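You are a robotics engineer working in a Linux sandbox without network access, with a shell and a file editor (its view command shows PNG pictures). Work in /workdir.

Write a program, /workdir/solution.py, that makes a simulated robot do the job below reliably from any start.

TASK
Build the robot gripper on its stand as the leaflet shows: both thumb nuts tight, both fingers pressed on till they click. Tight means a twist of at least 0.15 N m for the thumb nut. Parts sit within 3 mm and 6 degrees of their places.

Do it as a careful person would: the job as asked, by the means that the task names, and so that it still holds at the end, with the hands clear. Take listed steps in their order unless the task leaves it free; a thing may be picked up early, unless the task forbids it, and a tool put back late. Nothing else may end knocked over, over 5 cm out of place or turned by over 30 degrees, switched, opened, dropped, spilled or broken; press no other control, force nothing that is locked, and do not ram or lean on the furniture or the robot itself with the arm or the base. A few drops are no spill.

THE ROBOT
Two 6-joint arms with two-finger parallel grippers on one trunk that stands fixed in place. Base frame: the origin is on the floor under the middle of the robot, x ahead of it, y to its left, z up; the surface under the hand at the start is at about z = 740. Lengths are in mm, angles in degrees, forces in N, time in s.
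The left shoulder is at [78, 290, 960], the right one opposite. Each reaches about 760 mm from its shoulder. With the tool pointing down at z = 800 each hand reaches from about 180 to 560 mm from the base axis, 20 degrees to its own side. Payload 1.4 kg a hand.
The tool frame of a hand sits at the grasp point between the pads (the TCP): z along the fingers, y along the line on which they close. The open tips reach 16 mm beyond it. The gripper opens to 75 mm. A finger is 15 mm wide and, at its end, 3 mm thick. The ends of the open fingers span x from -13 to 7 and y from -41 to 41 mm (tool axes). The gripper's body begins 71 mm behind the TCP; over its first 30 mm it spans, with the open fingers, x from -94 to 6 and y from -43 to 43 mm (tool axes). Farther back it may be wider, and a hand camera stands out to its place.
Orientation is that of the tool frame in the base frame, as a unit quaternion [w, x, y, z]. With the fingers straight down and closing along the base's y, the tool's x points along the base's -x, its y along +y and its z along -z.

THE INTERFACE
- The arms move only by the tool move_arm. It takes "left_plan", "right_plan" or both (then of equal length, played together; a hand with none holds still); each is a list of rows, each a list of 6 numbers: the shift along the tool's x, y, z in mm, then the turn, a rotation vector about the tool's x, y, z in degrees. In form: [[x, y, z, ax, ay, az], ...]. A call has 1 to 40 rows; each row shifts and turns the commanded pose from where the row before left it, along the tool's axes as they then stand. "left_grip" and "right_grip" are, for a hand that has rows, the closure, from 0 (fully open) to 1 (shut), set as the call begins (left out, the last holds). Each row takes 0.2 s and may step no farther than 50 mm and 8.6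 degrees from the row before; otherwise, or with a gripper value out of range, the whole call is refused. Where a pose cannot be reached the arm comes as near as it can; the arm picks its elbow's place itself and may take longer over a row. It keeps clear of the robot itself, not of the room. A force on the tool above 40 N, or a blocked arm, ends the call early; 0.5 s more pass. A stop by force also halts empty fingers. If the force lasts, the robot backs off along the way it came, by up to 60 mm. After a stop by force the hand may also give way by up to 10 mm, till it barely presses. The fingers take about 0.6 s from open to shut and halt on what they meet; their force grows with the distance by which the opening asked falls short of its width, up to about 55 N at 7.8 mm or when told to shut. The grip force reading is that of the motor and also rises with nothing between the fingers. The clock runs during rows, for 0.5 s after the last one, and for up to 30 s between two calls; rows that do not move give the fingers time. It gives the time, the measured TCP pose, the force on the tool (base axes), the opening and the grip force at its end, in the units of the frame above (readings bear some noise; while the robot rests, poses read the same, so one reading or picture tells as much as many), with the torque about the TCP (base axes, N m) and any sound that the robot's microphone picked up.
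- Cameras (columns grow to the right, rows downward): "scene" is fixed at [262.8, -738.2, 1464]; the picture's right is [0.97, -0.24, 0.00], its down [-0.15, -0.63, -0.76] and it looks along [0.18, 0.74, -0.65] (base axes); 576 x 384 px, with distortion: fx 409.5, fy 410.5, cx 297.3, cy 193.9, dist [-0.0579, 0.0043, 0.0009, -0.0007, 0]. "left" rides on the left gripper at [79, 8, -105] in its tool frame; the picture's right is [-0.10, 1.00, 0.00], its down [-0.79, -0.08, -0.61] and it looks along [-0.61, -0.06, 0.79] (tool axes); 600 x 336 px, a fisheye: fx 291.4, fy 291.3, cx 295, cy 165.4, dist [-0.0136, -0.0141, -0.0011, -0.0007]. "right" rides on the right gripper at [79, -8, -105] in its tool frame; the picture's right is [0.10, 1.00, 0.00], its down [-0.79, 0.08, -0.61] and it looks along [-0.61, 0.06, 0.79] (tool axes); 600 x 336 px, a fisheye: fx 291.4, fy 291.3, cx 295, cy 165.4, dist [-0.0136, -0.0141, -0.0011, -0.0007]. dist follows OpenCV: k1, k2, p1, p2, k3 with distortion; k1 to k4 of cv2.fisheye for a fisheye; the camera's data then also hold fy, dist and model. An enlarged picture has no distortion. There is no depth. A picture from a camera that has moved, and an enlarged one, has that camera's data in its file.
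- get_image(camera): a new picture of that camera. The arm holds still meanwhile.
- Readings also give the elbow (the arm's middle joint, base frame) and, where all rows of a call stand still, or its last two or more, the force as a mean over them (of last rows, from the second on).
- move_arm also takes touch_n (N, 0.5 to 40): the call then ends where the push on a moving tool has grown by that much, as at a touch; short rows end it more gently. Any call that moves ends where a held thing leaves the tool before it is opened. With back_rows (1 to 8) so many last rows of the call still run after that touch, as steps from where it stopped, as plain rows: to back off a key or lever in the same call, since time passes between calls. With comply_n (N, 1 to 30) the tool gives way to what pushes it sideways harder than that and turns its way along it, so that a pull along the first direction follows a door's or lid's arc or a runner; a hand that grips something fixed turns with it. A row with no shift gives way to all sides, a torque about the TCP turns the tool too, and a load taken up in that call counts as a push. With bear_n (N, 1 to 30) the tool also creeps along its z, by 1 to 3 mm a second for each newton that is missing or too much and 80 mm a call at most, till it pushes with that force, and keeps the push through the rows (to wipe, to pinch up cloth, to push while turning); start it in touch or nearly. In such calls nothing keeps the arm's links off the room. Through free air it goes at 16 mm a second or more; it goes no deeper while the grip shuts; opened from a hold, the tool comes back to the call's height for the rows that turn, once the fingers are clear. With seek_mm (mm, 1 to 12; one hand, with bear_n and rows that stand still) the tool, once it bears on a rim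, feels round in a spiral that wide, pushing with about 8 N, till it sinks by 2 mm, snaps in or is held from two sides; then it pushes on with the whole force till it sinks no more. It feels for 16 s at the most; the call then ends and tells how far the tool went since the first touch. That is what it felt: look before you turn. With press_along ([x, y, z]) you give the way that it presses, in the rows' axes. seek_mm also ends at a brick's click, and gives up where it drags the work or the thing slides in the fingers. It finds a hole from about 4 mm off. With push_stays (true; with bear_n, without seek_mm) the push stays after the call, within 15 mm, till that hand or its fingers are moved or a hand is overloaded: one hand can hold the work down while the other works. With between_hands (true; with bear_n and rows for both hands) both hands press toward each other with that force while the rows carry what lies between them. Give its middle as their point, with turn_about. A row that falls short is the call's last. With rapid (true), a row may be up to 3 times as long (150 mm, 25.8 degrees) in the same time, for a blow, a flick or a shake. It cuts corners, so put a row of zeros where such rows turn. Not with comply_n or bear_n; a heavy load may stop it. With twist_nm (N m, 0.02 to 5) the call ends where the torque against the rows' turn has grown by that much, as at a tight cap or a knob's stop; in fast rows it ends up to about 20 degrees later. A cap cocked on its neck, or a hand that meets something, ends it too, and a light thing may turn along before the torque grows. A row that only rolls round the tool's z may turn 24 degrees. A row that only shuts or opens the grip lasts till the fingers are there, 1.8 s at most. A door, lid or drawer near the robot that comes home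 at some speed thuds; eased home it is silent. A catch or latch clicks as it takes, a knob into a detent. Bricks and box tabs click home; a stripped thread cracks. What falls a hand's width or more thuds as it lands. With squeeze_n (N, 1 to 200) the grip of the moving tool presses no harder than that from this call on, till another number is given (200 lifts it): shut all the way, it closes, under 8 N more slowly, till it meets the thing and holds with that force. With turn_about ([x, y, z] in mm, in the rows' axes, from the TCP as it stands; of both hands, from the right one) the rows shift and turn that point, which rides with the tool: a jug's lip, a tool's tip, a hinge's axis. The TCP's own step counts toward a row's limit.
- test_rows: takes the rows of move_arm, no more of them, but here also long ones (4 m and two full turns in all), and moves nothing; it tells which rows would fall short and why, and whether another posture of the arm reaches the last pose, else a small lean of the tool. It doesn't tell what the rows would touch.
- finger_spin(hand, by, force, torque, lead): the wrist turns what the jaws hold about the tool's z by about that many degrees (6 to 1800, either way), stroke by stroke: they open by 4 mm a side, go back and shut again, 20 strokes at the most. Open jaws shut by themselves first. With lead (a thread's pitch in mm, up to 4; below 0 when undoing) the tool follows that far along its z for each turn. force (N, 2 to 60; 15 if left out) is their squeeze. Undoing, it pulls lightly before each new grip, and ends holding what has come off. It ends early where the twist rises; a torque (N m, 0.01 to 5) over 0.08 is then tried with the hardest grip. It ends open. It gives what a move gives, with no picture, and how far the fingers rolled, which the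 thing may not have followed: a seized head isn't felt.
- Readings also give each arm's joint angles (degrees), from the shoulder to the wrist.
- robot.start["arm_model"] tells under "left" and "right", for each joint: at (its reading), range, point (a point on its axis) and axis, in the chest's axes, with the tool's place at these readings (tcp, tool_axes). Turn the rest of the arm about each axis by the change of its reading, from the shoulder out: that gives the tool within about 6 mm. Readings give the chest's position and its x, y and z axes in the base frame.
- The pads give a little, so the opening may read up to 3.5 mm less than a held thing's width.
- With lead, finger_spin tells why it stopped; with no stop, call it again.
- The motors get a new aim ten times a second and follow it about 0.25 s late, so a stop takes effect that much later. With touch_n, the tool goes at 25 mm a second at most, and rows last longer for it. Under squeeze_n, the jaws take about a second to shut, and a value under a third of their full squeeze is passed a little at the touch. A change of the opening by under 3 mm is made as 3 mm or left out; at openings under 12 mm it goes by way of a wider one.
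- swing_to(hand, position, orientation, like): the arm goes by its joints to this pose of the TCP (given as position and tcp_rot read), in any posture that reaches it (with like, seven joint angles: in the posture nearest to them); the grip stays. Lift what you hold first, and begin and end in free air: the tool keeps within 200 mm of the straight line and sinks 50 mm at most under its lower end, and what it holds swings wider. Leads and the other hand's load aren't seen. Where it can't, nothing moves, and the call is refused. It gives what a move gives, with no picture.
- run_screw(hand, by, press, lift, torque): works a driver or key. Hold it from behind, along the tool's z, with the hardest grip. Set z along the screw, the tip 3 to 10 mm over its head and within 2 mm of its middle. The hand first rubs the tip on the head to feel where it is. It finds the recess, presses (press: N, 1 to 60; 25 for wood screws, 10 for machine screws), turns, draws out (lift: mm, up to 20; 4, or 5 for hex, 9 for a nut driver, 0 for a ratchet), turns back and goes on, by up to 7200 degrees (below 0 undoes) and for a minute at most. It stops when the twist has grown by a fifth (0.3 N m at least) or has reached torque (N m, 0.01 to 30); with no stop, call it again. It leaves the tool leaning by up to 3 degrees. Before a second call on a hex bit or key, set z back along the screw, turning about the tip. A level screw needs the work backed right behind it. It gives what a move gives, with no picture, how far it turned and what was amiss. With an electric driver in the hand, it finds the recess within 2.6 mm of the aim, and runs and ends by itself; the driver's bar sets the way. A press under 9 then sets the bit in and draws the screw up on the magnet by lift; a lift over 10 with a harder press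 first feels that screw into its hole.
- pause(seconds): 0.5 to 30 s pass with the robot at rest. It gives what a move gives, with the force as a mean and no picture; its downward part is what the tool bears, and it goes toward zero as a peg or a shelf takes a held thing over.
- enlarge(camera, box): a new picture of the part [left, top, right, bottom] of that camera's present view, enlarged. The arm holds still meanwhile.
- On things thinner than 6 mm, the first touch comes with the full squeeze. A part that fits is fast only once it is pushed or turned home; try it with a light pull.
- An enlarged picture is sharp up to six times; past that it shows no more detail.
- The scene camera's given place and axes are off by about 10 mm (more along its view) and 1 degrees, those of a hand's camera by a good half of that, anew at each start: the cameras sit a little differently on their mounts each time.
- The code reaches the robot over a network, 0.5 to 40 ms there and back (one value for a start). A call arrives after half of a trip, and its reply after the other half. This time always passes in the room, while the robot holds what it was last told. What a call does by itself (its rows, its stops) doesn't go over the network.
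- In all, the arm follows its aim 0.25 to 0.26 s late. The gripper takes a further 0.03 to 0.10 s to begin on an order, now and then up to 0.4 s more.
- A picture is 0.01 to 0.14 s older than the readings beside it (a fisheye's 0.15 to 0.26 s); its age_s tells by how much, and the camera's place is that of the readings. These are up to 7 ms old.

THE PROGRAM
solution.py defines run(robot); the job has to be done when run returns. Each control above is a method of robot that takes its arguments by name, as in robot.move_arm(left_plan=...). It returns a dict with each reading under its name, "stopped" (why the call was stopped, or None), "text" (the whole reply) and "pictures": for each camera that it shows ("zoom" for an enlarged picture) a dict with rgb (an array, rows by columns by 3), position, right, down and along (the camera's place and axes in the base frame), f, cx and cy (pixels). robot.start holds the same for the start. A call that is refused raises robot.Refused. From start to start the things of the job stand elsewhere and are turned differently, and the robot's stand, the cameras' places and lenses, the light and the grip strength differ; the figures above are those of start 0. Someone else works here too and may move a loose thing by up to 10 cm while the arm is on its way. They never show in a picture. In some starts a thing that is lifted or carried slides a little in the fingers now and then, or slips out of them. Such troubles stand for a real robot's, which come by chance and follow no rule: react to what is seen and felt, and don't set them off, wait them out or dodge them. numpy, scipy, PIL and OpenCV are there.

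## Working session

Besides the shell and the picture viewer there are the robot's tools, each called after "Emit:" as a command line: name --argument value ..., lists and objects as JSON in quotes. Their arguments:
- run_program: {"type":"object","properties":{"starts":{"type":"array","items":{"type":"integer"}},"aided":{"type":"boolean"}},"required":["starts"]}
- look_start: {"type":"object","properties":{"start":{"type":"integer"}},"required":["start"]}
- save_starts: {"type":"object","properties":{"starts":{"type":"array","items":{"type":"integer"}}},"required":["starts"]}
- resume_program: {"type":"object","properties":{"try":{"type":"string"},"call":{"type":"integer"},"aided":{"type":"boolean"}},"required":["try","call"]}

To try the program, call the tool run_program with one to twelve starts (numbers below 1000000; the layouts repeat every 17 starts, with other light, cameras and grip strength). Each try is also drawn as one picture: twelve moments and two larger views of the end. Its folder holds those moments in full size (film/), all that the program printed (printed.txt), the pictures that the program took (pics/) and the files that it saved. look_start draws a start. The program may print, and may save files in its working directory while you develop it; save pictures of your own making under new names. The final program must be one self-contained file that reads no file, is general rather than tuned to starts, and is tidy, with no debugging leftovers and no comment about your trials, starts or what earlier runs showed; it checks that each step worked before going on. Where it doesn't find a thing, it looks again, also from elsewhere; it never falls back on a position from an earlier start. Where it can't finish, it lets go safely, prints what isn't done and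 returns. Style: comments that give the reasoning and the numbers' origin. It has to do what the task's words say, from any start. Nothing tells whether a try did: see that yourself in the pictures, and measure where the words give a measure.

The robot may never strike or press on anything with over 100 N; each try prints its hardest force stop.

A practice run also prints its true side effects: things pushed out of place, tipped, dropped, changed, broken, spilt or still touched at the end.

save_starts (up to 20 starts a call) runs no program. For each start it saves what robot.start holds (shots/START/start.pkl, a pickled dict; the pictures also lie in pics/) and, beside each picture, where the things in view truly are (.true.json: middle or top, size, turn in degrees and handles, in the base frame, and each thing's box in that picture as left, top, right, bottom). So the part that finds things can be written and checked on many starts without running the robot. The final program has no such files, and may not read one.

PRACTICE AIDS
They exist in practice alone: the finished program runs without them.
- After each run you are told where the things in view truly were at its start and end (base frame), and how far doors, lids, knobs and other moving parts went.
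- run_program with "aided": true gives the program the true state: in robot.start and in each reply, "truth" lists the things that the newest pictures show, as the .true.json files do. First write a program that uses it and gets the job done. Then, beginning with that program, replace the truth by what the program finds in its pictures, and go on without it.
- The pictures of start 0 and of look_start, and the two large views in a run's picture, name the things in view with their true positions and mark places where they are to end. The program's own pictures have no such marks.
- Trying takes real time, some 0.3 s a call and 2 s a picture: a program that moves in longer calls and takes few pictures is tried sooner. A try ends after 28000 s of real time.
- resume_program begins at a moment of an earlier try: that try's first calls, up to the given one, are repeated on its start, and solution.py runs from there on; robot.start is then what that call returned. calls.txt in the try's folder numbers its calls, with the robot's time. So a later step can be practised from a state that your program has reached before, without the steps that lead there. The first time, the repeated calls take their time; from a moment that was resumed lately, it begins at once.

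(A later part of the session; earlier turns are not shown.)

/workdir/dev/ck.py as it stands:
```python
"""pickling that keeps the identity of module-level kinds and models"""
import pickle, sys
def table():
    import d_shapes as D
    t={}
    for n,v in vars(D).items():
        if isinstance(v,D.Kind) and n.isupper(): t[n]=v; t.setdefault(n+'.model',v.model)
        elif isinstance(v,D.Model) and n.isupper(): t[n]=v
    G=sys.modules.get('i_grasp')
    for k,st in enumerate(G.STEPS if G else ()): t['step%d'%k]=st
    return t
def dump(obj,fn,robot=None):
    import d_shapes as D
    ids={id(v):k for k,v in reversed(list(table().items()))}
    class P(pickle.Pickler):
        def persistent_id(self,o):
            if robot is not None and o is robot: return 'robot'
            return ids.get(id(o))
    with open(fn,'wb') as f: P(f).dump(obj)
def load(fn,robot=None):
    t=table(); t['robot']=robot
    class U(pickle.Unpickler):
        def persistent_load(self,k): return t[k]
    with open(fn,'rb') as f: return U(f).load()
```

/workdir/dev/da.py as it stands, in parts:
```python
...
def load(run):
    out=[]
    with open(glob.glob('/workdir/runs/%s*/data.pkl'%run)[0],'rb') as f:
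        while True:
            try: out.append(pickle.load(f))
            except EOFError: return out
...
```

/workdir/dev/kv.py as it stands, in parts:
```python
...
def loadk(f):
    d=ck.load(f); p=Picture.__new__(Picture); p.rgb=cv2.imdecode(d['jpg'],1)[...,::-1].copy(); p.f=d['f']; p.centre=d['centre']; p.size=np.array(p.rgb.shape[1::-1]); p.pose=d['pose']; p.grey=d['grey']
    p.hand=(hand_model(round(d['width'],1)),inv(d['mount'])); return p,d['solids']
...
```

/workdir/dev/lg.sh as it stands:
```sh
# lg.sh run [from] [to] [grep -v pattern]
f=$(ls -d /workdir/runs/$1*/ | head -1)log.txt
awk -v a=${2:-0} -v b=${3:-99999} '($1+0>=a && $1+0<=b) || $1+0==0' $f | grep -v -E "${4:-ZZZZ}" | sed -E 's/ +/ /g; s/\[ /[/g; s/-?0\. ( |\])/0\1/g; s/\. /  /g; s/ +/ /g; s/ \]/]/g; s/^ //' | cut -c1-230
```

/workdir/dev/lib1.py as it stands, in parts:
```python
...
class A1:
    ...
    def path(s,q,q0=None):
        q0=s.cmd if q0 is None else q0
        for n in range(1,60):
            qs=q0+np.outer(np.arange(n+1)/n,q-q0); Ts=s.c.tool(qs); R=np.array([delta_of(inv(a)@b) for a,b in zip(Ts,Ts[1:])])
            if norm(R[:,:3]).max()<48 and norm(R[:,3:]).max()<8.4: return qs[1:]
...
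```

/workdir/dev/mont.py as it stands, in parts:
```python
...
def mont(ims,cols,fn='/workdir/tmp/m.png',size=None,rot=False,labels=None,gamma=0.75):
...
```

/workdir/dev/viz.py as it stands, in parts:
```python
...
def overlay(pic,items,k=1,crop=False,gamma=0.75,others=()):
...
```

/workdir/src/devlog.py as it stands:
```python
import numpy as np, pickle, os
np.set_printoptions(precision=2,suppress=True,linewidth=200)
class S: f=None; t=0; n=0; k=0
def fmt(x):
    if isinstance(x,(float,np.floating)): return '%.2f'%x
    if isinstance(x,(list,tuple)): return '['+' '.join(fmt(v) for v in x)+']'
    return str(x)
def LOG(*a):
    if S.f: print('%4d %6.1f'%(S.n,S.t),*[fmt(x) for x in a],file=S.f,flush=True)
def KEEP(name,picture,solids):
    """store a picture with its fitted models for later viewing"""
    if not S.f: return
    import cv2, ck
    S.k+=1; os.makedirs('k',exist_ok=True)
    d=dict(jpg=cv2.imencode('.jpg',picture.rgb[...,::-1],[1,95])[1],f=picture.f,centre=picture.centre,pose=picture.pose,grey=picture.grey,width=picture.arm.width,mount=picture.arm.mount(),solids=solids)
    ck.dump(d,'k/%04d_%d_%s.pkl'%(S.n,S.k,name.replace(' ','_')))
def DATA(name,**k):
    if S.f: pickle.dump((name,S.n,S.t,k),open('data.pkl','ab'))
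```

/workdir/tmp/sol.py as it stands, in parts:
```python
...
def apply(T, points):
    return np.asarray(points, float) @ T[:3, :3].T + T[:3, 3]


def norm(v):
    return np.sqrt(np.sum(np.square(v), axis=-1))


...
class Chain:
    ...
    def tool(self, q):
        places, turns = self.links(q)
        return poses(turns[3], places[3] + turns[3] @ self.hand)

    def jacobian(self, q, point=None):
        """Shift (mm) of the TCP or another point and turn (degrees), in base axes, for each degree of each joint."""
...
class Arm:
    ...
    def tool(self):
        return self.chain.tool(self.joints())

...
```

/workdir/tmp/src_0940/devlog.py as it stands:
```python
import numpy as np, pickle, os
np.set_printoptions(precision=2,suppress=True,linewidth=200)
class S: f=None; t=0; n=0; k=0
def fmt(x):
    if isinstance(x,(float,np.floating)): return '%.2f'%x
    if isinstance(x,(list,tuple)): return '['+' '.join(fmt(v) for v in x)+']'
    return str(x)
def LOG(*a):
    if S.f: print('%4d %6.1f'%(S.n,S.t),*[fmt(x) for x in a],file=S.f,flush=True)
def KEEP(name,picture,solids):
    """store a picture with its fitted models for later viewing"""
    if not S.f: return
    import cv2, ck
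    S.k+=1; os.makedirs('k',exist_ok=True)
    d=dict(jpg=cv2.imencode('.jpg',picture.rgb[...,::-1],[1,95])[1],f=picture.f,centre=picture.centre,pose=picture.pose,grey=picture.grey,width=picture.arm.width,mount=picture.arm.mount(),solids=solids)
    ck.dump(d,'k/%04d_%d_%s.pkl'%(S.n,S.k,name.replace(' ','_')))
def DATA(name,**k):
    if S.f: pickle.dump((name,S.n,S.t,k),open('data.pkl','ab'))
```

View /workdir/tmp/m1.png

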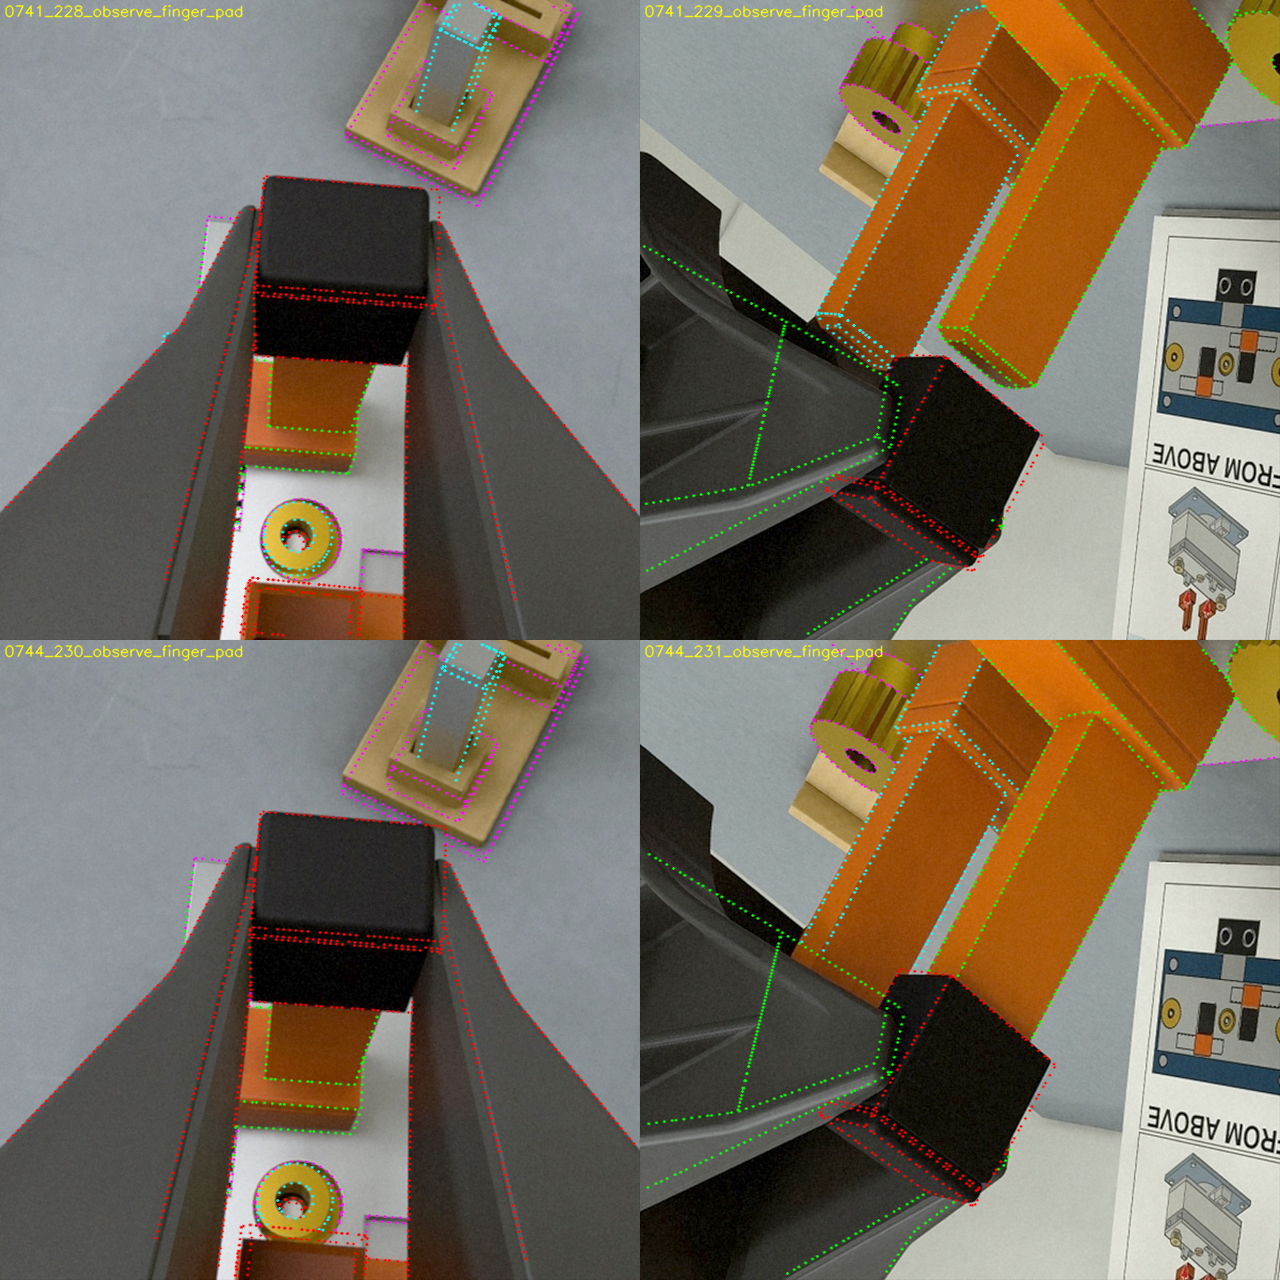

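```bash
cd /workdir; cat dev/viz.py dev/padfit.py; cat src/b_fit.py
```

```text
import sys; sys.path[:0]=['/workdir/src','/workdir/dev']
from b_fit import *
from mont import mont
import pickle
np.set_printoptions(precision=2,suppress=True,linewidth=170)
def overlay(pic,items,k=1,crop=False,gamma=0.75,others=()):
    lut=(255*(np.arange(256)/255)**gamma).astype(np.uint8)
    im=lut[pic.rgb]; off=np.zeros(2)
    if crop:
        px=np.vstack([pic.pixels(apply(T,m.corners)) for m,T in items[:1]]); c=(px.min(0)+px.max(0))/2; h=(px.max(0)-px.min(0)).max()/2*1.1+8
        k=crop/(2*h); off=c-h
    size=(crop,crop) if crop else tuple(int(v*k) for v in pic.size)
    im=cv2.warpAffine(im,np.array([[k,0,-off[0]*k],[0,k,-off[1]*k]]),size,flags=cv2.INTER_CUBIC)
    for j,(m,T) in enumerate(items):
        if not any(p.drawn for p in m.pieces): continue
        P,N=visible_edges(pic,m,T,[it for i,it in enumerate(items) if i!=j]+list(others),spacing=7/k)
        for p in (pic.pixels(apply(T,P))-off)*k:
            cv2.circle(im,(int(p[0]*16),int(p[1]*16)),12,[(255,0,0),(0,255,0),(0,255,255),(255,0,255)][j%4],-1,cv2.LINE_AA,4)
    return im
def dimfit(build,dims,free,pics,Ts,iters=4,reach=(6,4,3,3),sig=1.0,args=None,keep=None,group=None):
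    """joint fit of model dimensions and one pose per picture"""
    dims=dict(dims); Ts=list(Ts); group=group or list(range(len(pics)))
    for it in range(iters):
        rch=reach[min(it,len(reach)-1)]; cache={}
        A=[];O=[];B=[]
        for i,(p,T) in enumerate(zip(pics,Ts)):
            key=args[i] if args else ()
            if key not in cache: cache[key]=build(dims,*key),[build({**dims,f:dims[f]+0.03},*key) for f in free]
            m,ms=cache[key]
            P,N=visible_edges(p,m,T,(),3.0)
            if keep is not None: kk=keep(P); P,N=P[kk],N[kk]
            px=p.pixels(apply(T,P)); eye=inv(T)[:3,3]
            J=np.zeros((len(P),len(free)+6*len(pics)))
            for k in range(6):
                J[:,len(free)+6*group[i]+k]=((p.pixels(apply(T@delta(1e-3*np.eye(6)[k]),P))-px)*N).sum(1)/1e-3
            from scipy.spatial import cKDTree
            for k,m2 in enumerate(ms):
                P2,A2=m2.lines(eye); d,j=cKDTree(P2).query(P); dv=P2[j]-P; dv-=A2[j]*(dv*A2[j]).sum(1)[:,None]
                dv[norm(dv)>0.08]=0
                J[:,k]=((p.pixels(apply(T,P+dv))-px)*N).sum(1)/0.03
            o,b=edge_marks(p,px,N,rch); A.append(J);O.append(o);B.append(b)
        A=np.vstack(A);O=np.vstack(O);B=np.vstack(B); x=np.zeros(A.shape[1])
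        pr=np.diag(np.r_[np.full(len(free),sig**-2),np.tile([.01]*3+[.1]*3,len(pics))])
        for w in np.repeat(np.geomspace(rch/2,0.8,4),3):
            W=B*np.exp(-.5*((O-(A@x)[:,None])/w)**2); t=W.sum(1); aim=(W*O).sum(1)/np.maximum(t,1e-9); tr=.1*t/(t+.15)/w**2
            H=A.T@(A*tr[:,None])+pr; x=np.linalg.solve(H,A.T@(tr*aim))
        for k,f in enumerate(free): dims[f]+=x[k]
        Ts=[T@delta(x[len(free)+6*group[i]:][:6]) for i,T in enumerate(Ts)]
    sd=np.sqrt(np.diag(np.linalg.inv(H)))
    print(' '.join(f'{f}={dims[f]:.2f}({sd[k]:.2f})' for k,f in enumerate(free)))
    return dims,Ts
from kv import *
from types import SimpleNamespace as NS
R='/workdir/runs/039_start25/k/'
def L(n): return loadk(glob.glob(R+'????_%d_*'%n)[0])
def pad(g):
    ring=lambda d,z:[(a*(g.cx-d),b*(g.cy-d),z) for a in(-1,1) for b in(-1,1)]
    return [block(g.hx,g.hy,(0,g.z1),'black'),Hull(ring(g.ins,g.z1)+ring(0,g.z2)+ring(0,g.z2+.01)+ring(g.ins,g.z3),'black')]
def pad(g):
    return [block(g.hx,g.hy,(0,g.z1),'black'),block(g.cx,g.cy,(g.z1,g.z3),'black')]
d=dict(hx=7.8,hy=11.3,z1=23,cx=7.4,cy=10.9,z3=25.6)
pics=[]
for n in (37,38,39,40,43,45,47,53,54,55,56,57,60,62,64,123,124,125,126,127,129,130,131,133,137):
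    p,s=L(n); pics.append((n,p,s[0][1],[x for x in s[1:] if x[0] is not FINGER.model]))
use=[]
for n,p,T,o in pics:
    m=Model(pad(NS(**d)))
    ch,sc=best_shift(p,[(m,T)],40,o); T=ch@T
    r=fit([(p,m,o)],lambda v:[T@delta(v)],[6,6,6,3,3,3]); T=T@delta(r.values)
    print(n,round(r.share,2),r.counts,end='; ')
    if r.share>.55 and r.counts[0]>110: use.append((p,T))
print(len(use))
d,Ts=dimfit(lambda d:Model(pad(NS(**d))),d,['hx','hy','z1','cx','cy'],[u[0] for u in use],[u[1] for u in use],iters=5,reach=(8,6,4,3))
mont([overlay(p,[(Model(pad(NS(**d))),T)],crop=370,gamma=.45) for (p,_),T in zip(use,Ts)][:16],4)
from a_geom import *
from functools import cached_property


# ----------------------------------------------------------------------------------------------
# Pictures, and the fitting of models to their edges.
# ----------------------------------------------------------------------------------------------

# Brightness, strength of colour and hue (degrees) against the table's grey: the ranges that take in
# about nine tenths of the pixels of each material, in light and in shade.
ANY = (-999, 999)
TINTS = {"orange": (ANY, (0.5, 9), (-20, 12)), "brass": (ANY, (0.6, 9), (12, 30)), "wood": (ANY, (0.3, 1.7), (4, 24)),
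         "green": (ANY, (0.3, 9), (28, 140)), "blue": (ANY, (0.4, 9), (155, 205)), "navy": (ANY, (0.4, 9), (155, 205)),
         "black": ((-9, -0.7), (0, 0.9), ANY), "steel": ((-1.6, 9), (0, 0.5), ANY), "slate": ((-1.8, 0), (0, 0.25), ANY),
         "cream": ((-1, 9), (0, 0.35), ANY), "bright": ((-1.2, 9), (0, 0.35), ANY), "white": ((0.25, 9), (0, 0.35), ANY),
         "glare": ((0.4, 9), ANY, ANY), "table": ((-0.75, 0.22), (0, 0.2), ANY)}


class Picture:
    """An enlarged picture, which is a plain pinhole view. Its frame: x right, y down, z along."""

    def __init__(self, data):
        self.rgb = np.asarray(data["rgb"])
        self.f, self.centre = float(data["f"]), np.array([data["cx"], data["cy"]], float)
        self.size = np.array(self.rgb.shape[1::-1])
        self.told = camera_pose(data)
        self.grey = None  # the bare table's colour, as this camera shows it

    def pixels(self, points):
        return self.f * points[..., :2] / np.maximum(points[..., 2:], 1.0) + self.centre

    def rays(self, pixels):
        flat = (np.asarray(pixels, float) - self.centre) / self.f
        return np.concatenate([flat, np.ones(flat.shape[:-1] + (1,))], -1)

    def holds(self, pixels, margin=3):
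        return ((pixels >= margin) & (pixels < self.size - 1 - margin)).all(-1)

    @cached_property
    def slopes(self):
        """Colour gradients, in units of the picture's grain. A logarithm evens out light and shade."""
        image = self.rgb.astype(np.float32)
        image = cv2.GaussianBlur(np.log(image + 0.35 * image.mean() + 4), (0, 0), 0.9)
        dx, dy = cv2.Scharr(image, -1, 1, 0) / 32, cv2.Scharr(image, -1, 0, 1) / 32
        grain = max(float(np.median(np.sqrt((dx * dx + dy * dy).sum(-1)))), 0.004)
        return dx / grain, dy / grain

    @cached_property
    def logs(self):
        """Logarithms of brightness, of red over blue, and of green over both."""
        logs = np.log(cv2.GaussianBlur(self.rgb.astype(np.float32), (0, 0), 1.0) + 6)
        return logs @ np.array([[1, 1, 1], [3, 0, -3], [-1.5, 3, -1.5]], np.float32).T / 3

    @cached_property
    def tints(self):
        """For each tint, the pixels that could have it."""
        light, red, green = np.moveaxis(self.logs - self.grey.astype(np.float32), -1, 0)
        values = light, np.hypot(red, green), (np.degrees(np.arctan2(green, red)) + 90) % 360 - 90
        return {name: np.all([(v >= low) & (v <= high) for v, (low, high) in zip(values, ranges)], 0)
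                for name, ranges in TINTS.items()}


def camera_pose(data):
    axes = np.array([data["right"], data["down"], data["along"]], float).T
    return pose(Rotation.from_matrix(axes).as_matrix(), data["position"])


def sample(image, pixels):
    pixels = pixels.astype(np.float32)
    return cv2.remap(image, pixels[..., 0], pixels[..., 1], cv2.INTER_LINEAR, borderMode=cv2.BORDER_CONSTANT)


def visible_edges(picture, model, T, others=(), spacing=5.0):
    """A model's edge points that the picture shows, about spacing pixels apart, with their normals
    in the picture. T is the model's pose in the camera; others are (model, pose) that may hide it."""
    eye = inv(T)[:3, 3]
    points, along = model.lines(eye)
    seen = apply(T, points)
    pixels = picture.pixels(seen)
    tangent = picture.pixels(seen + EDGE_STEP * along @ T[:3, :3].T) - pixels
    length = norm(tangent)
    marks = np.floor(np.cumsum(np.minimum(length, spacing)) / spacing + 1e-6)
    keep = np.flatnonzero((np.diff(marks, prepend=0) > 0) & picture.holds(pixels) & (seen[:, 2] > 20))
    reach = 1 - 0.4 / norm(seen[keep])
    clear = model.hit(eye, points[keep] - eye)[0] > reach
    for other, where in others:
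        back = inv(where)
        clear &= other.hit(back[:3, 3], seen[keep] @ back[:3, :3].T)[0] > reach
    keep = keep[clear]
    return points[keep], unit(tangent[keep])[:, ::-1] * [1, -1]


def edge_profiles(picture, pixels, normals, reach):
    """Edge strength across each model edge, from -reach to reach pixels."""
    steps = np.arange(-reach - 1, reach + 2)
    tangents = normals[:, ::-1] * [-1, 1]
    line = pixels[:, None] + steps[:, None] * normals[:, None]
    dx, dy = (sum(sample(g, line + s * tangents[:, None]) for s in (-1.7, 0, 1.7)) / 3 for g in picture.slopes)
    nx, ny = (normals[:, i, None, None].astype(np.float32) for i in (0, 1))
    across, slant = norm(dx * nx + dy * ny), norm(dx * ny - dy * nx)
    return across, slant


def edge_marks(picture, pixels, normals, reach):
    """Candidate edges across each model edge: offsets in pixels, and a belief from 0 to 1."""
    across, slant = edge_profiles(picture, pixels, normals, reach)
    before, here, after = across[:, :-2], across[:, 1:-1], across[:, 2:]
    peak = (here > before) & (here >= after)
    offset = np.arange(-reach, reach + 1) + 0.5 * (after - before) / np.maximum(2 * here - before - after, 1e-6) * peak
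    strength = np.maximum(here - 2.2 * slant[:, 1:-1] - 1.0, 0)
    belief = peak * strength / (strength + 3.0)
    best = np.argsort(-belief, 1)[:, :6]
    return np.take_along_axis(offset, best, 1), np.take_along_axis(belief, best, 1)


class Fit:
    """What fit() found: parameters, their covariance, and per term the count of visible edge points
    and the share of them that lie on an edge of the picture."""

    def __init__(self, values, covariance, counts, shares):
        self.values, self.covariance, self.counts, self.shares = values, covariance, counts, shares
        self.spread = np.sqrt(np.diag(covariance))
        self.share = float(np.dot(counts, shares) / max(1, sum(counts)))


def fit(terms, places, spread, reaches=(14, 7, 3), spacing=5.0):
    """Fit parameters so that model edges fall on picture edges.

    terms: (picture, model, what may hide it) each; places(values) gives each term's pose in its
    camera. spread: how far each parameter is expected to lie from zero. Each edge point is drawn to
    all picture edges within its reach by a weight that narrows step by step, so that a wrong
    neighbour does not hold it."""
    spread = np.asarray(spread, float)
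    values, prior = np.zeros(len(spread)), np.diag(spread ** -2.0)
    edges, moved = None, 0.0
    for reach in reaches:
        now = places(values)
        if edges is None or moved > 5:
            edges, moved = [visible_edges(*term[:2], T, term[2], spacing) for term, T in zip(terms, now)], 0.0
        counts = [len(points) for points, _ in edges]
        if not any(counts):
            return Fit(values, np.diag(spread ** 2), counts, [0.0] * len(terms))
        nudged = np.array([places(values + 1e-3 * e) for e in np.eye(len(values))])
        rows, marks = [], []
        for k, ((picture, _, _), (points, normals)) in enumerate(zip(terms, edges)):
            if len(points):
                pixels = picture.pixels(apply(now[k], points))
                others = picture.pixels(np.swapaxes(nudged[:, k, :3, :3] @ points.T + nudged[:, k, :3, 3:], 1, 2))
                rows.append(((others - pixels) * normals).sum(-1).T / 1e-3)
                marks.append(edge_marks(picture, pixels, normals, reach))
        rows, (offsets, beliefs) = np.vstack(rows), (np.vstack(v) for v in zip(*marks))
        step = np.zeros(len(values))
        for width in np.repeat(np.geomspace(reach / 2, max(0.7, reach / 6), 4), 3):
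            weight = beliefs * np.exp(-0.5 * ((offsets - (rows @ step)[:, None]) / width) ** 2)
            total = weight.sum(1)
            aim = (weight * offsets).sum(1) / np.maximum(total, 1e-9)
            # Neighbouring points err alike, so each counts as a tenth of a measurement.
            trust = 0.1 * total / (total + 0.15) / width ** 2
            information = rows.T @ (rows * trust[:, None]) + prior
            step = np.linalg.solve(information, rows.T @ (trust * aim) - prior @ values)
        values, moved = values + step, moved + np.abs(rows @ step).max()
    on_edge = np.minimum(1.5 * (beliefs * np.exp(-0.5 * ((offsets - (rows @ step)[:, None]) / 1.2) ** 2)).max(1), 1)
    shares = [float(s.mean()) if len(s) else 0.0 for s in np.split(on_edge, np.cumsum(counts)[:-1])]
    return Fit(values, np.linalg.inv(information), counts, shares)


def shift_scores(picture, solids, reach, others, coarse):
    """Slide the edges of (model, pose in the camera) pairs over the picture, by up to reach pixels in
    steps of coarse. Gives the edge points, and a map of how many of them meet an edge at each shift."""
    edges = [visible_edges(picture, model, T, [s for s in (*solids, *others) if s[1] is not T], 7.0) for model, T in solids]
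    points = np.vstack([apply(T, points) for (points, _), (_, T) in zip(edges, solids)])
    normals = np.vstack([normals for _, normals in edges])
    maps = direction_maps(picture, coarse)
    r = int(reach / coarse) + 1
    padded = np.pad(maps, ((0, 0), (r, r), (r, r)))
    cells = np.minimum((picture.pixels(points) / coarse).astype(int), np.array(maps.shape[:0:-1]) - 1)
    bins = np.round(np.arctan2(normals[:, 1], normals[:, 0]) / np.pi * len(maps)).astype(int) % len(maps)
    total = np.zeros((2 * r + 1, 2 * r + 1), np.float32)
    for (u, v), b in zip(cells, bins):
        total += padded[b, v:v + 2 * r + 1, u:u + 2 * r + 1]
    return points, total


def best_shift(picture, solids, reach, others=(), coarse=3):
    """The turn about the camera that brings some solids to their best match, and that match from 0 to 1."""
    points, total = shift_scores(picture, solids, reach, others, coarse)
    if len(points) < 8:
        return np.eye(4), 0.0
    cell = np.array(np.unravel_index(total.argmax(), total.shape)[::-1]) - len(total) // 2
    middle = points.mean(0)
    a, b = unit(middle), unit(picture.rays(picture.pixels(middle) + coarse * cell))
    return pose(turn(np.degrees(np.cross(a, b)))), float(total.max() / len(points))


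def best_place(views, solids, reach, coarse=4):
    """The shift in space, up to reach mm each way, at which some solids (base frame) match best in all
    views, and that match. views: (picture, what may hide the solids in it) each."""
    steps = np.linspace(-reach, reach, 37)
    grid = np.stack(np.meshgrid(steps, steps, steps), -1).reshape(len(steps), -1, 3)
    score = -0.03 * norm(grid) / reach
    for picture, others in views:
        back = inv(picture.pose)
        far = norm(apply(back, solids[0][1][:3, 3]))
        points, total = shift_scores(picture, [(m, back @ W) for m, W in solids], 1.5 * reach * picture.f / far, others, coarse)
        if len(points):
            cells = (picture.pixels(points.mean(0) + grid @ picture.pose[:3, :3]) - picture.pixels(points.mean(0))) / coarse
            score += sample(total, cells + len(total) // 2) / (len(points) + 30) / len(views)
    return grid.reshape(-1, 3)[score.argmax()], float(score.max())


def direction_maps(picture, coarse, count=12):
    """For each of count directions, a shrunk map of where the picture has edges that face that way."""
    cache = picture.__dict__.setdefault("_maps", {})
    if coarse not in cache:
        dx, dy = picture.slopes
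        xx, yy, xy = (cv2.blur((a * b).sum(-1), (3, 3)) for a, b in ((dx, dx), (dy, dy), (dx, dy)))
        strength = np.maximum(np.sqrt(np.hypot(xx - yy, 2 * xy)) - 2.0, 0)
        strength /= strength + 3.0
        angle = np.arctan2(2 * xy, xx - yy) / 2
        maps = []
        for k in range(count):
            one = strength * np.maximum(np.cos(2 * (angle - k * np.pi / count)), 0) ** 6
            one = cv2.dilate(one, np.ones((coarse, coarse), np.uint8))[coarse // 2::coarse, coarse // 2::coarse]
            maps.append(cv2.GaussianBlur(one, (0, 0), 0.6))
        cache[coarse] = np.array(maps)
    return cache[coarse]
```

```bash
cd /workdir; sed -n 60,274p src/a_geom.py
```

```text
def about(point, six):
    """A small change whose turn is about a point."""
    R = turn(six[3:6])
    return pose(R, point + six[:3] - R @ point)


def delta_of(T):
    return np.concatenate([T[:3, 3], turn_of(T)])


def apply(T, points):
    return np.asarray(points, float) @ T[:3, :3].T + T[:3, 3]


def norm(v):
    return np.sqrt(np.sum(np.square(v), axis=-1))


def unit(v):
    return v / np.maximum(norm(v), 1e-12)[..., None]


def wrap(degrees, period=360.0):
    return (degrees + period / 2) % period - period / 2


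def heading(T):
    """Direction of a frame's x axis in the ground plane, in degrees."""
    return np.degrees(np.arctan2(T[1, 0], T[0, 0]))


def lean(T):
    """Angle of a frame's z axis from the upright, in degrees."""
    return np.degrees(np.arccos(np.clip(T[2, 2], -1, 1)))


# ----------------------------------------------------------------------------------------------
# Solid models: unions of convex pieces, less convex holes.
# ----------------------------------------------------------------------------------------------

EDGE_STEP = 0.7  # mm between the points that stand for an edge


class Hull:
    """A convex piece given by its corners."""

    def __init__(self, corners, tint=None, drawn=True):
        self.corners, self.tint, self.drawn = np.array(corners, float), tint, drawn
        self.hull = ConvexHull(self.corners)
        planes = self.hull.equations
        self.planes = planes[np.unique(planes.round(5), axis=0, return_index=True)[1]]

    def depth(self, points):
        """How far points lie outside (below 0: inside)."""
        return (points @ self.planes[:, :3].T + self.planes[:, 3]).max(-1)

    def span(self, eye, rays):
        """Where the lines eye + t * ray enter and leave the piece."""
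        slope = self.planes[:, :3] @ rays.T
        slope[np.abs(slope) < 1e-12] = 1e-12
        t = -(self.planes[:, :3] @ eye + self.planes[:, 3])[:, None] / slope
        return np.where(slope < 0, t, -1e9).max(0), np.where(slope > 0, t, 1e9).min(0)

    def edges(self):
        hull = self.hull
        for i, face in enumerate(hull.simplices):
            for k, j in enumerate(hull.neighbors[i]):
                if j > i and hull.equations[i, :3] @ hull.equations[j, :3] < 0.98:
                    a, b = self.corners[np.delete(face, k)]
                    n = max(1, int(norm(b - a) / EDGE_STEP))
                    yield a + np.outer((np.arange(n) + 0.5) / n, b - a), np.tile(unit(b - a), (n, 1))

    def outline(self, eye):
        return []

    def skin(self, step):
        for a, b, c in self.corners[self.hull.simplices]:
            n = int(max(norm(b - a), norm(c - a), norm(c - b)) / step) + 1
            i, j = np.array([(i, j) for i in range(n + 1) for j in range(n + 1 - i)]).T[:, :, None] / n
            yield a + i * (b - a) + j * (c - a)


class Rod:
    """An upright cylinder, or a cone's stump where a top radius is given."""

    def __init__(self, x, y, radius, z0, z1, tint=None, top=None, drawn=True):
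        self.xy, self.z0, self.z1, self.tint, self.drawn = np.array([x, y], float), z0, z1, tint, drawn
        self.r0, self.r1 = radius, radius if top is None else top
        self.corners = np.vstack([self.ring(self.r0, z0, 12)[0], self.ring(self.r1, z1, 12)[0]])

    def ring(self, radius, z, n):
        a = np.arange(n) * 2 * np.pi / n
        return (np.c_[self.xy + radius * np.c_[np.cos(a), np.sin(a)], np.full(n, z)],
                np.c_[-np.sin(a), np.cos(a), np.zeros(n)])

    def radius(self, z):
        return self.r0 + (self.r1 - self.r0) * (z - self.z0) / (self.z1 - self.z0)

    def depth(self, points):
        z = points[..., 2]
        return np.maximum(norm(points[..., :2] - self.xy) - self.radius(z), np.maximum(self.z0 - z, z - self.z1))

    def span(self, eye, rays):
        e, flat = eye[:2] - self.xy, rays[:, :2]
        a = np.maximum((flat * flat).sum(1), 1e-12)
        mid = -(flat @ e) / a
        square = mid * mid - (e @ e - min(self.r0, self.r1) ** 2) / a
        half = np.where(square > 0, np.sqrt(np.abs(square)), -1.0)
        dz = np.where(np.abs(rays[:, 2]) < 1e-12, 1e-12, rays[:, 2])
        ta, tb = (self.z0 - eye[2]) / dz, (self.z1 - eye[2]) / dz
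        return np.maximum(mid - half, np.minimum(ta, tb)), np.minimum(mid + half, np.maximum(ta, tb))

    def edges(self):
        for radius, z in ((self.r0, self.z0), (self.r1, self.z1)):
            yield self.ring(radius, z, 4 * max(3, int(np.pi * radius / EDGE_STEP / 2)))

    def outline(self, eye):
        """The two lines along which the line of sight grazes the side."""
        e = eye[:2] - self.xy
        far = norm(e)
        if far <= self.r0 or self.r0 != self.r1:
            return []
        n = max(1, int((self.z1 - self.z0) / EDGE_STEP))
        z = self.z0 + (np.arange(n) + 0.5) * (self.z1 - self.z0) / n
        angles = np.arctan2(e[1], e[0]) + np.array([-1, 1]) * np.arccos(self.r0 / far)
        return [(np.c_[np.tile(self.xy + self.r0 * np.array([np.cos(a), np.sin(a)]), (n, 1)), z],
                 np.tile([0.0, 0.0, 1.0], (n, 1))) for a in angles]

    def skin(self, step):
        for z in np.linspace(self.z0, self.z1, int((self.z1 - self.z0) / step) + 2):
            for radius in np.arange(self.radius(z), 0, -step)[:None if z in (self.z0, self.z1) else 1]:
                yield self.ring(radius, z, int(2 * np.pi * radius / step) + 3)[0]


def block(x, y, z, tint=None, taper=0.0, drawn=True):
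    """A box over the three ranges (one number: plus and minus that); taper draws its top face in."""
    (x0, x1), (y0, y1) = [(-r, r) if np.isscalar(r) else r for r in (x, y)]
    return Hull([(a, b, h) for h, d in ((z[0], 0.0), (z[1], taper))
                 for a in (x0 + d, x1 - d) for b in (y0 + d, y1 - d)], tint, drawn)


class Model:
    """The shape of a thing, with the creases and outlines that a picture would show."""

    def __init__(self, pieces, holes=()):
        self.pieces, self.holes = list(pieces), list(holes)
        self.corners = np.vstack([p.corners for p in self.pieces])
        self.low, self.high = self.corners.min(0), self.corners.max(0)
        self.middle = (self.low + self.high) / 2
        self.radius = norm(self.corners - self.middle).max()
        self.cuts = [[h for h in self.holes if (h.corners.min(0) < p.corners.max(0)).all()
                      and (h.corners.max(0) > p.corners.min(0)).all()] for p in self.pieces]
        self._creases = self._skin = None

    def depth(self, points):
        return np.min([piece.depth(points) for piece in self.pieces], 0)

    def skin(self):
        """Points all over the surface, no more than about 3 mm apart."""
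        if self._skin is None:
            points = np.vstack([p for piece in self.pieces for p in piece.skin(2.0)])
            points = points[self.depth(points) > -0.5]
            for hole in self.holes:
                points = points[hole.depth(points) > 0.01]
            outward = np.argsort(-norm(points - self.middle))
            self._skin = points[outward][np.unique(np.floor(points[outward] / 2.5), axis=0, return_index=True)[1]]
        return self._skin

    def piece_at(self, points):
        """Index of the piece that holds each point, or -1."""
        index = np.full(points.shape[:-1], -1)
        for i, piece in enumerate(self.pieces):
            index[piece.depth(points) < 0] = i
        for hole in self.holes:
            index[hole.depth(points) < 0] = -1
        return index

    def creases(self):
        """Points and directions of the pieces' edges, less those buried or lying in a plain face."""
        if self._creases is None:
            found = [e for p in self.pieces + self.holes if p.drawn for e in p.edges()]
            points, along = (np.vstack(v) for v in zip(*found))
            side = unit(np.cross(along, [0.31, 0.57, 0.76]))
            angle = np.arange(16)[:, None, None] * np.pi / 8 + 0.01
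            ring = self.piece_at(points + 0.1 * (np.cos(angle) * side + np.sin(angle) * np.cross(along, side)))
            filled = (ring >= 0).sum(0)
            names = [p.tint for p in self.pieces]
            tint = np.array([names.index(n) for n in names])[ring]
            mixed = np.where(ring >= 0, tint, -1).max(0) != np.where(ring >= 0, tint, 999).min(0)
            keep = (filled > 0) & (filled < 16) & ((filled != 8) | mixed)
            self._creases = points[keep], along[keep]
        return self._creases

    def lines(self, eye):
        found = [self.creases()] + [o for p in self.pieces if p.drawn for o in p.outline(eye)]
        return (np.vstack(v) for v in zip(*found))

    def hit(self, eye, rays):
        """For lines eye + t * ray: t at the first solid met (inf: none), and that piece's index."""
        first, which = np.full(len(rays), np.inf), np.full(len(rays), -1)
        to = self.middle - eye
        near = np.flatnonzero((rays @ to) ** 2 > (to @ to - self.radius ** 2) * (rays * rays).sum(1))
        if len(near):
            rays, best, index = rays[near], first[near], which[near]
            gaps = {id(h): h.span(eye, rays) for h in self.holes}
            for i, (piece, cuts) in enumerate(zip(self.pieces, self.cuts)):
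                enter, leave = piece.span(eye, rays)
                for hole in cuts + cuts[:-1]:
                    a, b = gaps[id(hole)]
                    enter = np.where((a <= enter) & (b > enter), b, enter)
                met = (leave > enter + 1e-4) & (enter < best) & (leave > 0)
                best[met], index[met] = enter[met], i
            first[near], which[near] = best, index
        return first, which
```

```bash
cd /workdir; cat > dev/pz.py <<'EOF'
"""crops of the first solid in kept pictures, brightened: pz.py run:n run:n ... [ov=1]"""
from kv import *
o=dict(a.split('=') for a in sys.argv[1:] if '=' in a); ims=[]; labs=[]
for a in sys.argv[1:]:
    if '=' in a: continue
    r,n=a.split(':'); f=glob.glob('/workdir/runs/*%s/k/????_%s_*'%(r,n))[-1]; p,s=loadk(f)
    size=int(o.get('size',420))
    if o.get('ov'): im=overlay(p,s[:1],crop=size,gamma=.45,others=s[1:])
    else:
        m=copy(s[0][0]); m.pieces=[]; im=overlay(p,[(m,s[0][1])],crop=size,gamma=float(o.get('g',.4)))
    ims.append(im); labs.append(a+' '+os.path.basename(f)[:4])
mont(ims,int(o.get('cols',3)),labels=labs)
EOF
ls runs/042_start103/k | grep pad | tr '\n' ' ' | sed 's/_finger_pad.pkl//g'; echo; ls runs/042_start110/k | grep pad | tr '\n' ' '| sed 's/_finger_pad.pkl//g'
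```

```text
0685_211_locate 0687_212_locate 0690_213_hand 0692_214_hand 0699_215_locate 0701_216_locate 0704_217_hand 0706_218_hand 0714_219_locate 0716_220_locate 0722_221_locate 0724_222_locate 0727_223_hand 0731_224_hand 0732_225_observe 0736_226_observe 0736_227_observe 0741_228_observe 0741_229_observe 0744_230_observe 0744_231_observe 0747_232_observe 0747_233_observe 0754_234_observe 0754_235_observe 0757_236_observe 0757_237_observe 0757_238_observe 0757_239_observe 0764_240_observe 0764_241_observe 0767_242_observe 0767_243_observe 0770_244_observe 0770_245_observe 0775_246_observe 0775_247_observe 0778_248_locate 0780_249_locate 0783_250_hand 0787_251_hand 0788_252_observe 0792_253_observe 0792_254_observe 0797_255_observe 0797_256_observe 0803_257_observe 0803_258_observe 0808_259_observe 0808_260_observe 0871_285_observe 0871_286_observe 0876_287_observe 0876_288_observe 
0761_229_locate 0763_230_locate 0765_231_locate 0768_232_hand 0772_233_hand 0773_234_observe 0777_235_observe 0777_236_observe 0782_237_observe 0782_238_observe 0787_239_observe 0787_240_observe 0792_241_observe 0792_242_observe 0795_243_locate 0797_244_locate 0800_245_hand 0802_246_hand 0809_247_locate 0811_248_locate 0814_249_hand 0818_250_hand 0819_251_observe 0823_252_observe 0823_253_observe 0827_254_observe 0827_255_observe 0831_256_observe 0831_257_observe 0836_258_observe 0836_259_observe 0911_290_observe 0911_291_observe 0916_292_observe 0916_293_observe 
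```

```bash
cd /workdir; python dev/pz.py start103:212 start103:222 start103:224 start103:246 start103:247 start103:249 start103:251 start103:259 start103:260 start103:286 start103:288 start110:242 cols=4 size=360
```

```text
(no output)
```

View /workdir/tmp/m.png

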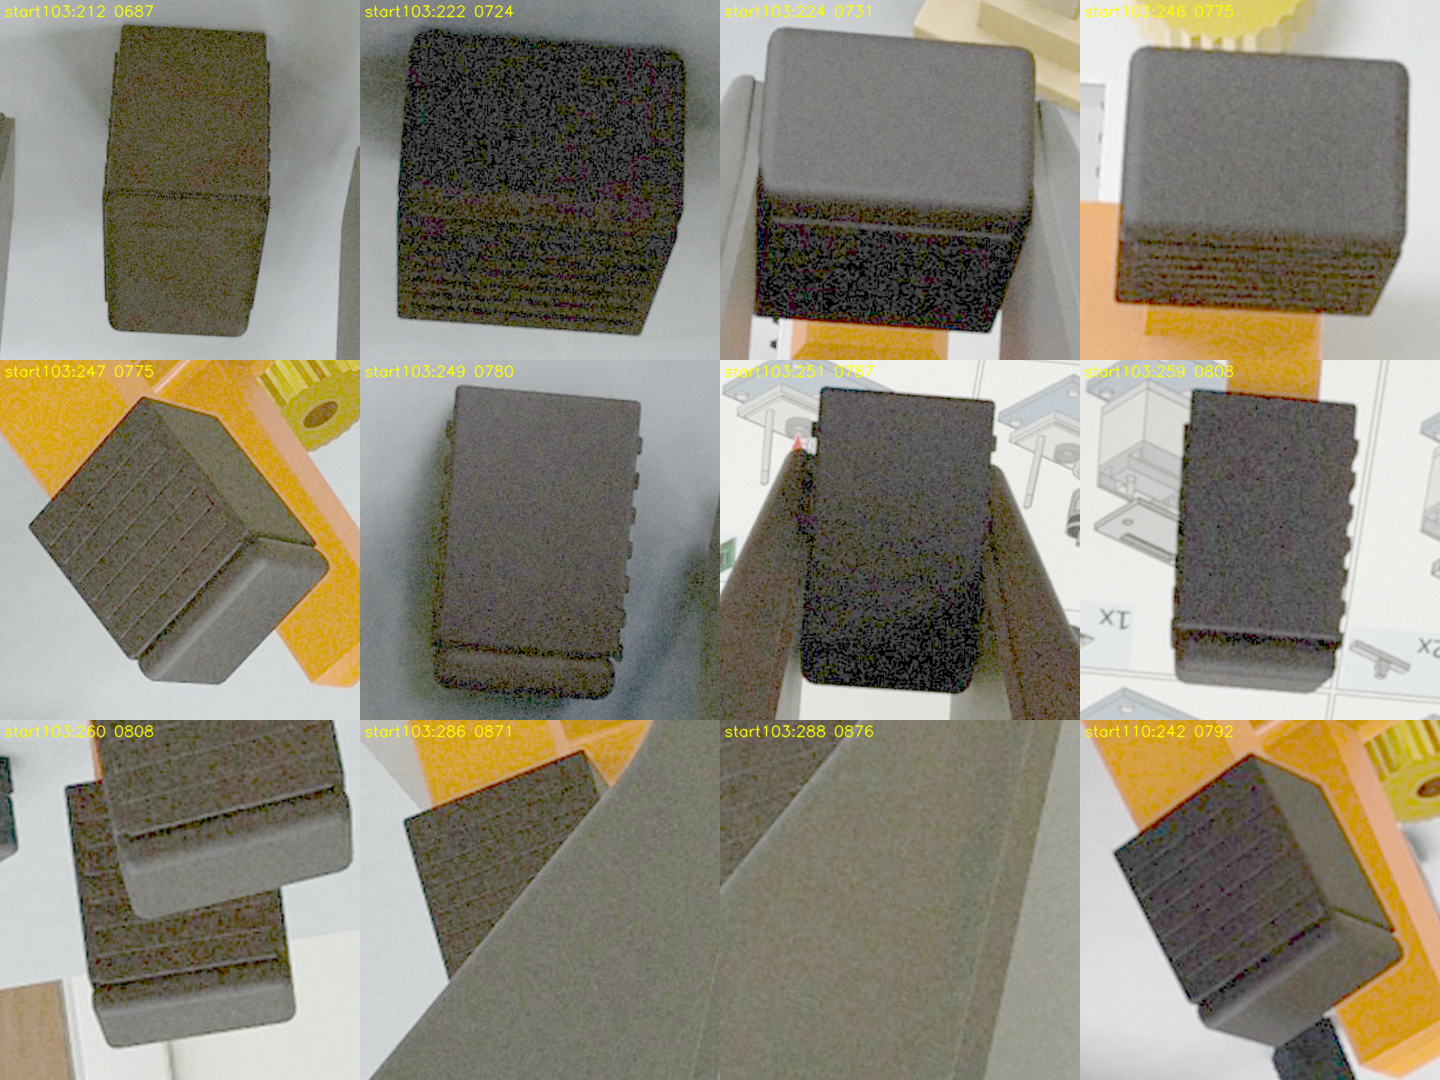

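```bash
cd /workdir; sh dev/lg.sh 042_start106 955 976 'observe|guesses'; cat > dev/nud.py <<'EOF'
import sys,glob,re,numpy as np
np.set_printoptions(precision=2,suppress=True,linewidth=200)
num=lambda s:np.array([float(x) for x in re.findall(r'-?\d+\.?\d*(?:e-?\d+)?',s)])
A=[]
for f in sorted(glob.glob('/workdir/runs/%s*/log.txt'%sys.argv[1])):
    for l in open(f):
        if ' nudge ' in l: A.append(num(l.split('nudge')[1]))
A=np.array(A); print(len(A))
for j in range(6):
    s,g=A[:,j],A[:,6+j]; print('joint',j,'idle n=%d rms %.3f'%((s==0).sum(),g[s==0].std()),end=' | ')
    for lo,hi in ((0,.1),(.1,.25),(.25,.6),(.6,9)):
        m=(abs(s)>lo)&(abs(s)<=hi); e=(g-s)[m]*np.sign(s[m])
        if m.sum(): print('%.2f: n=%d %+.2f sd %.2f'%(hi,m.sum(),e.mean(),e.std()),end=' | ')
    print()
EOF
python dev/nud.py 042
```

```text
955 1290.1 gate [-0.21 -0.01 2.74 -0.34 0.16 0.19]
957 1290.1 gate [-0.13 0.9 2.9 -0.28 0.05 -0.13]
958 1291.7 nudge [0 0.36 0 -0.16 -0.23 -0.2] [0.02 1.96 -2.31 0.36 -0.34 -0.14]
958 1291.7 gate [3.02 -2.7 0 -0.55 0.18 -0.36]
959 1292.9 nudge [0 -0.1 0 0.9 0.18 0] [0.12 -0.19 -1.08 1.95 0.17 0]
959 1292.9 gate [-1.92 0.05 2.45 -0.03 0.65 -0.43]
960 1294.0 nudge [0 0.28 0 -0.32 0.25 -0.4] [-0.09 0 0.11 -0.98 -0.03 -0.34]
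960 1294.0 gate [2.26 -1.69 2.56 -0.54 -0.21 -0.66]
961 1295.2 nudge [0 0 0.48 0.29 0 0] [0.02 -0.03 0.2 0.3 0.04 0.02]
961 1295.2 gate [0.6 -0.62 1.63 -0.25 0.16 -0.64]
961 1295.2 gate [0.6 -0.62 1.63 -0.25 0.16 -0.64]
963 1295.2 gate [0.65 -0.13 1.51 -0.21 0.32 -0.74]
964 1297.2 dip to 12.40 [1.07 -0.65 21 -0.54 -0.7 0.02] [8.7 -3.8 2.8]
966 1297.2 down [0.84 -0.05 20.82 -0.91 -0.97 0.28]
967 1298.9 gate [0.16 0.02 0.91 -0.77 -0.9 0.34]
969 1298.9 gate [1.21 -0.09 1.09 -0.54 -0.62 0.03]
970 1300.6 nudge [0 0.13 0 0 0 1.23] [-0.05 0.09 -0.07 -0.07 0.15 1.62]
970 1300.6 gate [0.79 0.46 0.67 -0.41 0.02 1.55]
971 1301.8 nudge [0 0 0.12 0 -0.23 0] [0.02 -0.08 0.22 -0.09 -0.33 -0.07]
971 1301.8 gate [-0.16 -0.33 0.5 -0.63 0.22 1.38]
971 1301.8 gate [-0.16 -0.33 0.5 -0.63 0.22 1.38]
973 1301.8 gate [-0.55 -0.87 0.89 -0.43 0.19 1.06]
974 1303.8 dip to 12.40 [2.79 -1.57 21.62 -0.63 -1.13 0.29] [11 -5 5.1]
976 1303.8 down [0.72 -1.11 21.29 -0.89 -2.08 -0.15]
File "/workdir/dev/devrun.py", line 33, in run
c.bring(step.kind,step)
~~~~~~~^^^^^^^^^^^^^^^^
File "/workdir/src/l_main.py", line 88, in bring
if self.leg(thing, step):
~~~~~~~~^^^^^^^^^^^^^
File "/workdir/src/l_main.py", line 53, in leg
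h, site = self.plan(thing, step)
~~~~~~~~~^^^^^^^^^^^^^
File "/workdir/src/i_grasp.py", line 195, in plan
raise Stuck("no grip brings the %s to its place" % thing.kind.name)
i_grasp.Stuck: no grip brings the finger pad to its place

375
joint 0 idle n=330 rms 0.098 | 0.10: n=6 +0.02 sd 0.13 | 0.25: n=25 -0.00 sd 0.17 | 0.60: n=9 -0.07 sd 0.30 | 9.00: n=5 +0.51 sd 0.16 | 
joint 1 idle n=232 rms 0.036 | 0.10: n=30 +0.08 sd 0.32 | 0.25: n=58 +0.04 sd 0.22 | 0.60: n=55 -0.07 sd 0.33 | 
joint 2 idle n=357 rms 0.249 | 0.10: n=2 +0.34 sd 0.22 | 0.25: n=8 -0.05 sd 0.20 | 0.60: n=8 +0.06 sd 0.30 | 
joint 3 idle n=170 rms 0.078 | 0.10: n=13 +0.02 sd 0.15 | 0.25: n=104 +0.02 sd 0.23 | 0.60: n=73 +0.01 sd 0.30 | 9.00: n=15 -0.11 sd 0.62 | 
joint 4 idle n=81 rms 0.067 | 0.10: n=30 +0.01 sd 0.11 | 0.25: n=131 +0.01 sd 0.18 | 0.60: n=108 -0.03 sd 0.20 | 9.00: n=25 -0.02 sd 0.24 | 
joint 5 idle n=127 rms 0.059 | 0.10: n=53 +0.00 sd 0.12 | 0.25: n=72 -0.01 sd 0.17 | 0.60: n=78 -0.03 sd 0.22 | 9.00: n=45 +0.08 sd 0.22 | 
```

```bash
cd /workdir; cat > dev/nud2.py <<'EOF'
import sys; sys.path[:0]=['/workdir/src','/workdir/dev']
from l_main import *
import glob,re,pickle,ck
num=lambda s:np.array([float(x) for x in re.findall(r'-?\d+\.?\d*(?:e-?\d+)?',s)])
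R=[]
for d in sorted(glob.glob('/workdir/runs/%s*'%sys.argv[1])):
    n,c=ck.load(d+'/ck_found.pkl'); sends={}
    f=open(d+'/data.pkl','rb')
    while 1:
        try: name,n,t,k=pickle.load(f)
        except EOFError: break
        if name=='send': sends[n]=k
    for l in open(d+'/log.txt'):
        if ' nudge ' in l:
            n=int(l.split()[0]); v=num(l.split('nudge')[1]); k=sends.get(n)
            if not k: continue
            arm=c.arms[k['side']=='right']; q=k['read']; J=arm.chain.jacobian(q,apply(arm.chain.tool(q),[0,0,20.]))
            e=J@(v[6:]-v[:6]); R.append([q[2]-arm.chain.crank,abs(q[4]-90),norm(e[:2]),abs(e[2]),np.abs(v[6:]-v[:6]).max(),norm((J@v[:6])[:3]),*(v[6:]-v[:6]),*v[:6]])
R=np.array(R); np.save('/workdir/tmp/nud.npy',R)
for name,col,edges in (('bend',0,(0,30,40,50,60,80,100,180)),('nod',1,(0,15,30,45,55,65,90)),('size',5,(0,.7,1.2,2,3,99))):
    for lo,hi in zip(edges,edges[1:]):
        m=(R[:,col]>=lo)&(R[:,col]<hi)
        if m.sum(): print(name,lo,hi,'n',m.sum(),'lat med %.2f p85 %.2f  z med %.2f  joint max med %.2f p85 %.2f'%(np.median(R[m,2]),np.percentile(R[m,2],85),np.median(R[m,3]),np.median(R[m,4]),np.percentile(R[m,4],85)))
EOF
python dev/nud2.py 042
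```

```text
bend 0 30 n 15 lat med 1.00 p85 2.63  z med 2.10  joint max med 0.39 p85 1.41
bend 30 40 n 65 lat med 0.91 p85 1.88  z med 0.27  joint max med 0.23 p85 0.40
bend 40 50 n 63 lat med 0.76 p85 1.65  z med 0.22  joint max med 0.26 p85 0.42
bend 50 60 n 25 lat med 0.95 p85 1.66  z med 0.36  joint max med 0.26 p85 0.47
bend 60 80 n 127 lat med 0.90 p85 1.64  z med 0.26  joint max med 0.20 p85 0.38
bend 80 100 n 58 lat med 0.82 p85 1.84  z med 0.27  joint max med 0.22 p85 0.32
bend 100 180 n 22 lat med 1.70 p85 2.96  z med 1.06  joint max med 0.38 p85 0.65
nod 0 15 n 191 lat med 0.89 p85 1.73  z med 0.25  joint max med 0.23 p85 0.41
nod 15 30 n 116 lat med 1.02 p85 1.95  z med 0.32  joint max med 0.24 p85 0.40
nod 30 45 n 30 lat med 0.76 p85 1.79  z med 0.44  joint max med 0.25 p85 0.41
nod 45 55 n 29 lat med 0.95 p85 2.74  z med 0.61  joint max med 0.24 p85 0.55
nod 55 65 n 9 lat med 0.75 p85 1.83  z med 0.21  joint max med 0.24 p85 0.33
size 0 0.7 n 46 lat med 0.54 p85 1.27  z med 0.12  joint max med 0.15 p85 0.28
size 0.7 1.2 n 92 lat med 0.71 p85 1.41  z med 0.22  joint max med 0.19 p85 0.33
size 1.2 2 n 101 lat med 0.89 p85 1.45  z med 0.27  joint max med 0.21 p85 0.40
size 2 3 n 81 lat med 1.10 p85 2.02  z med 0.56  joint max med 0.29 p85 0.48
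size 3 99 n 55 lat med 1.70 p85 2.78  z med 1.28  joint max med 0.33 p85 0.65
```

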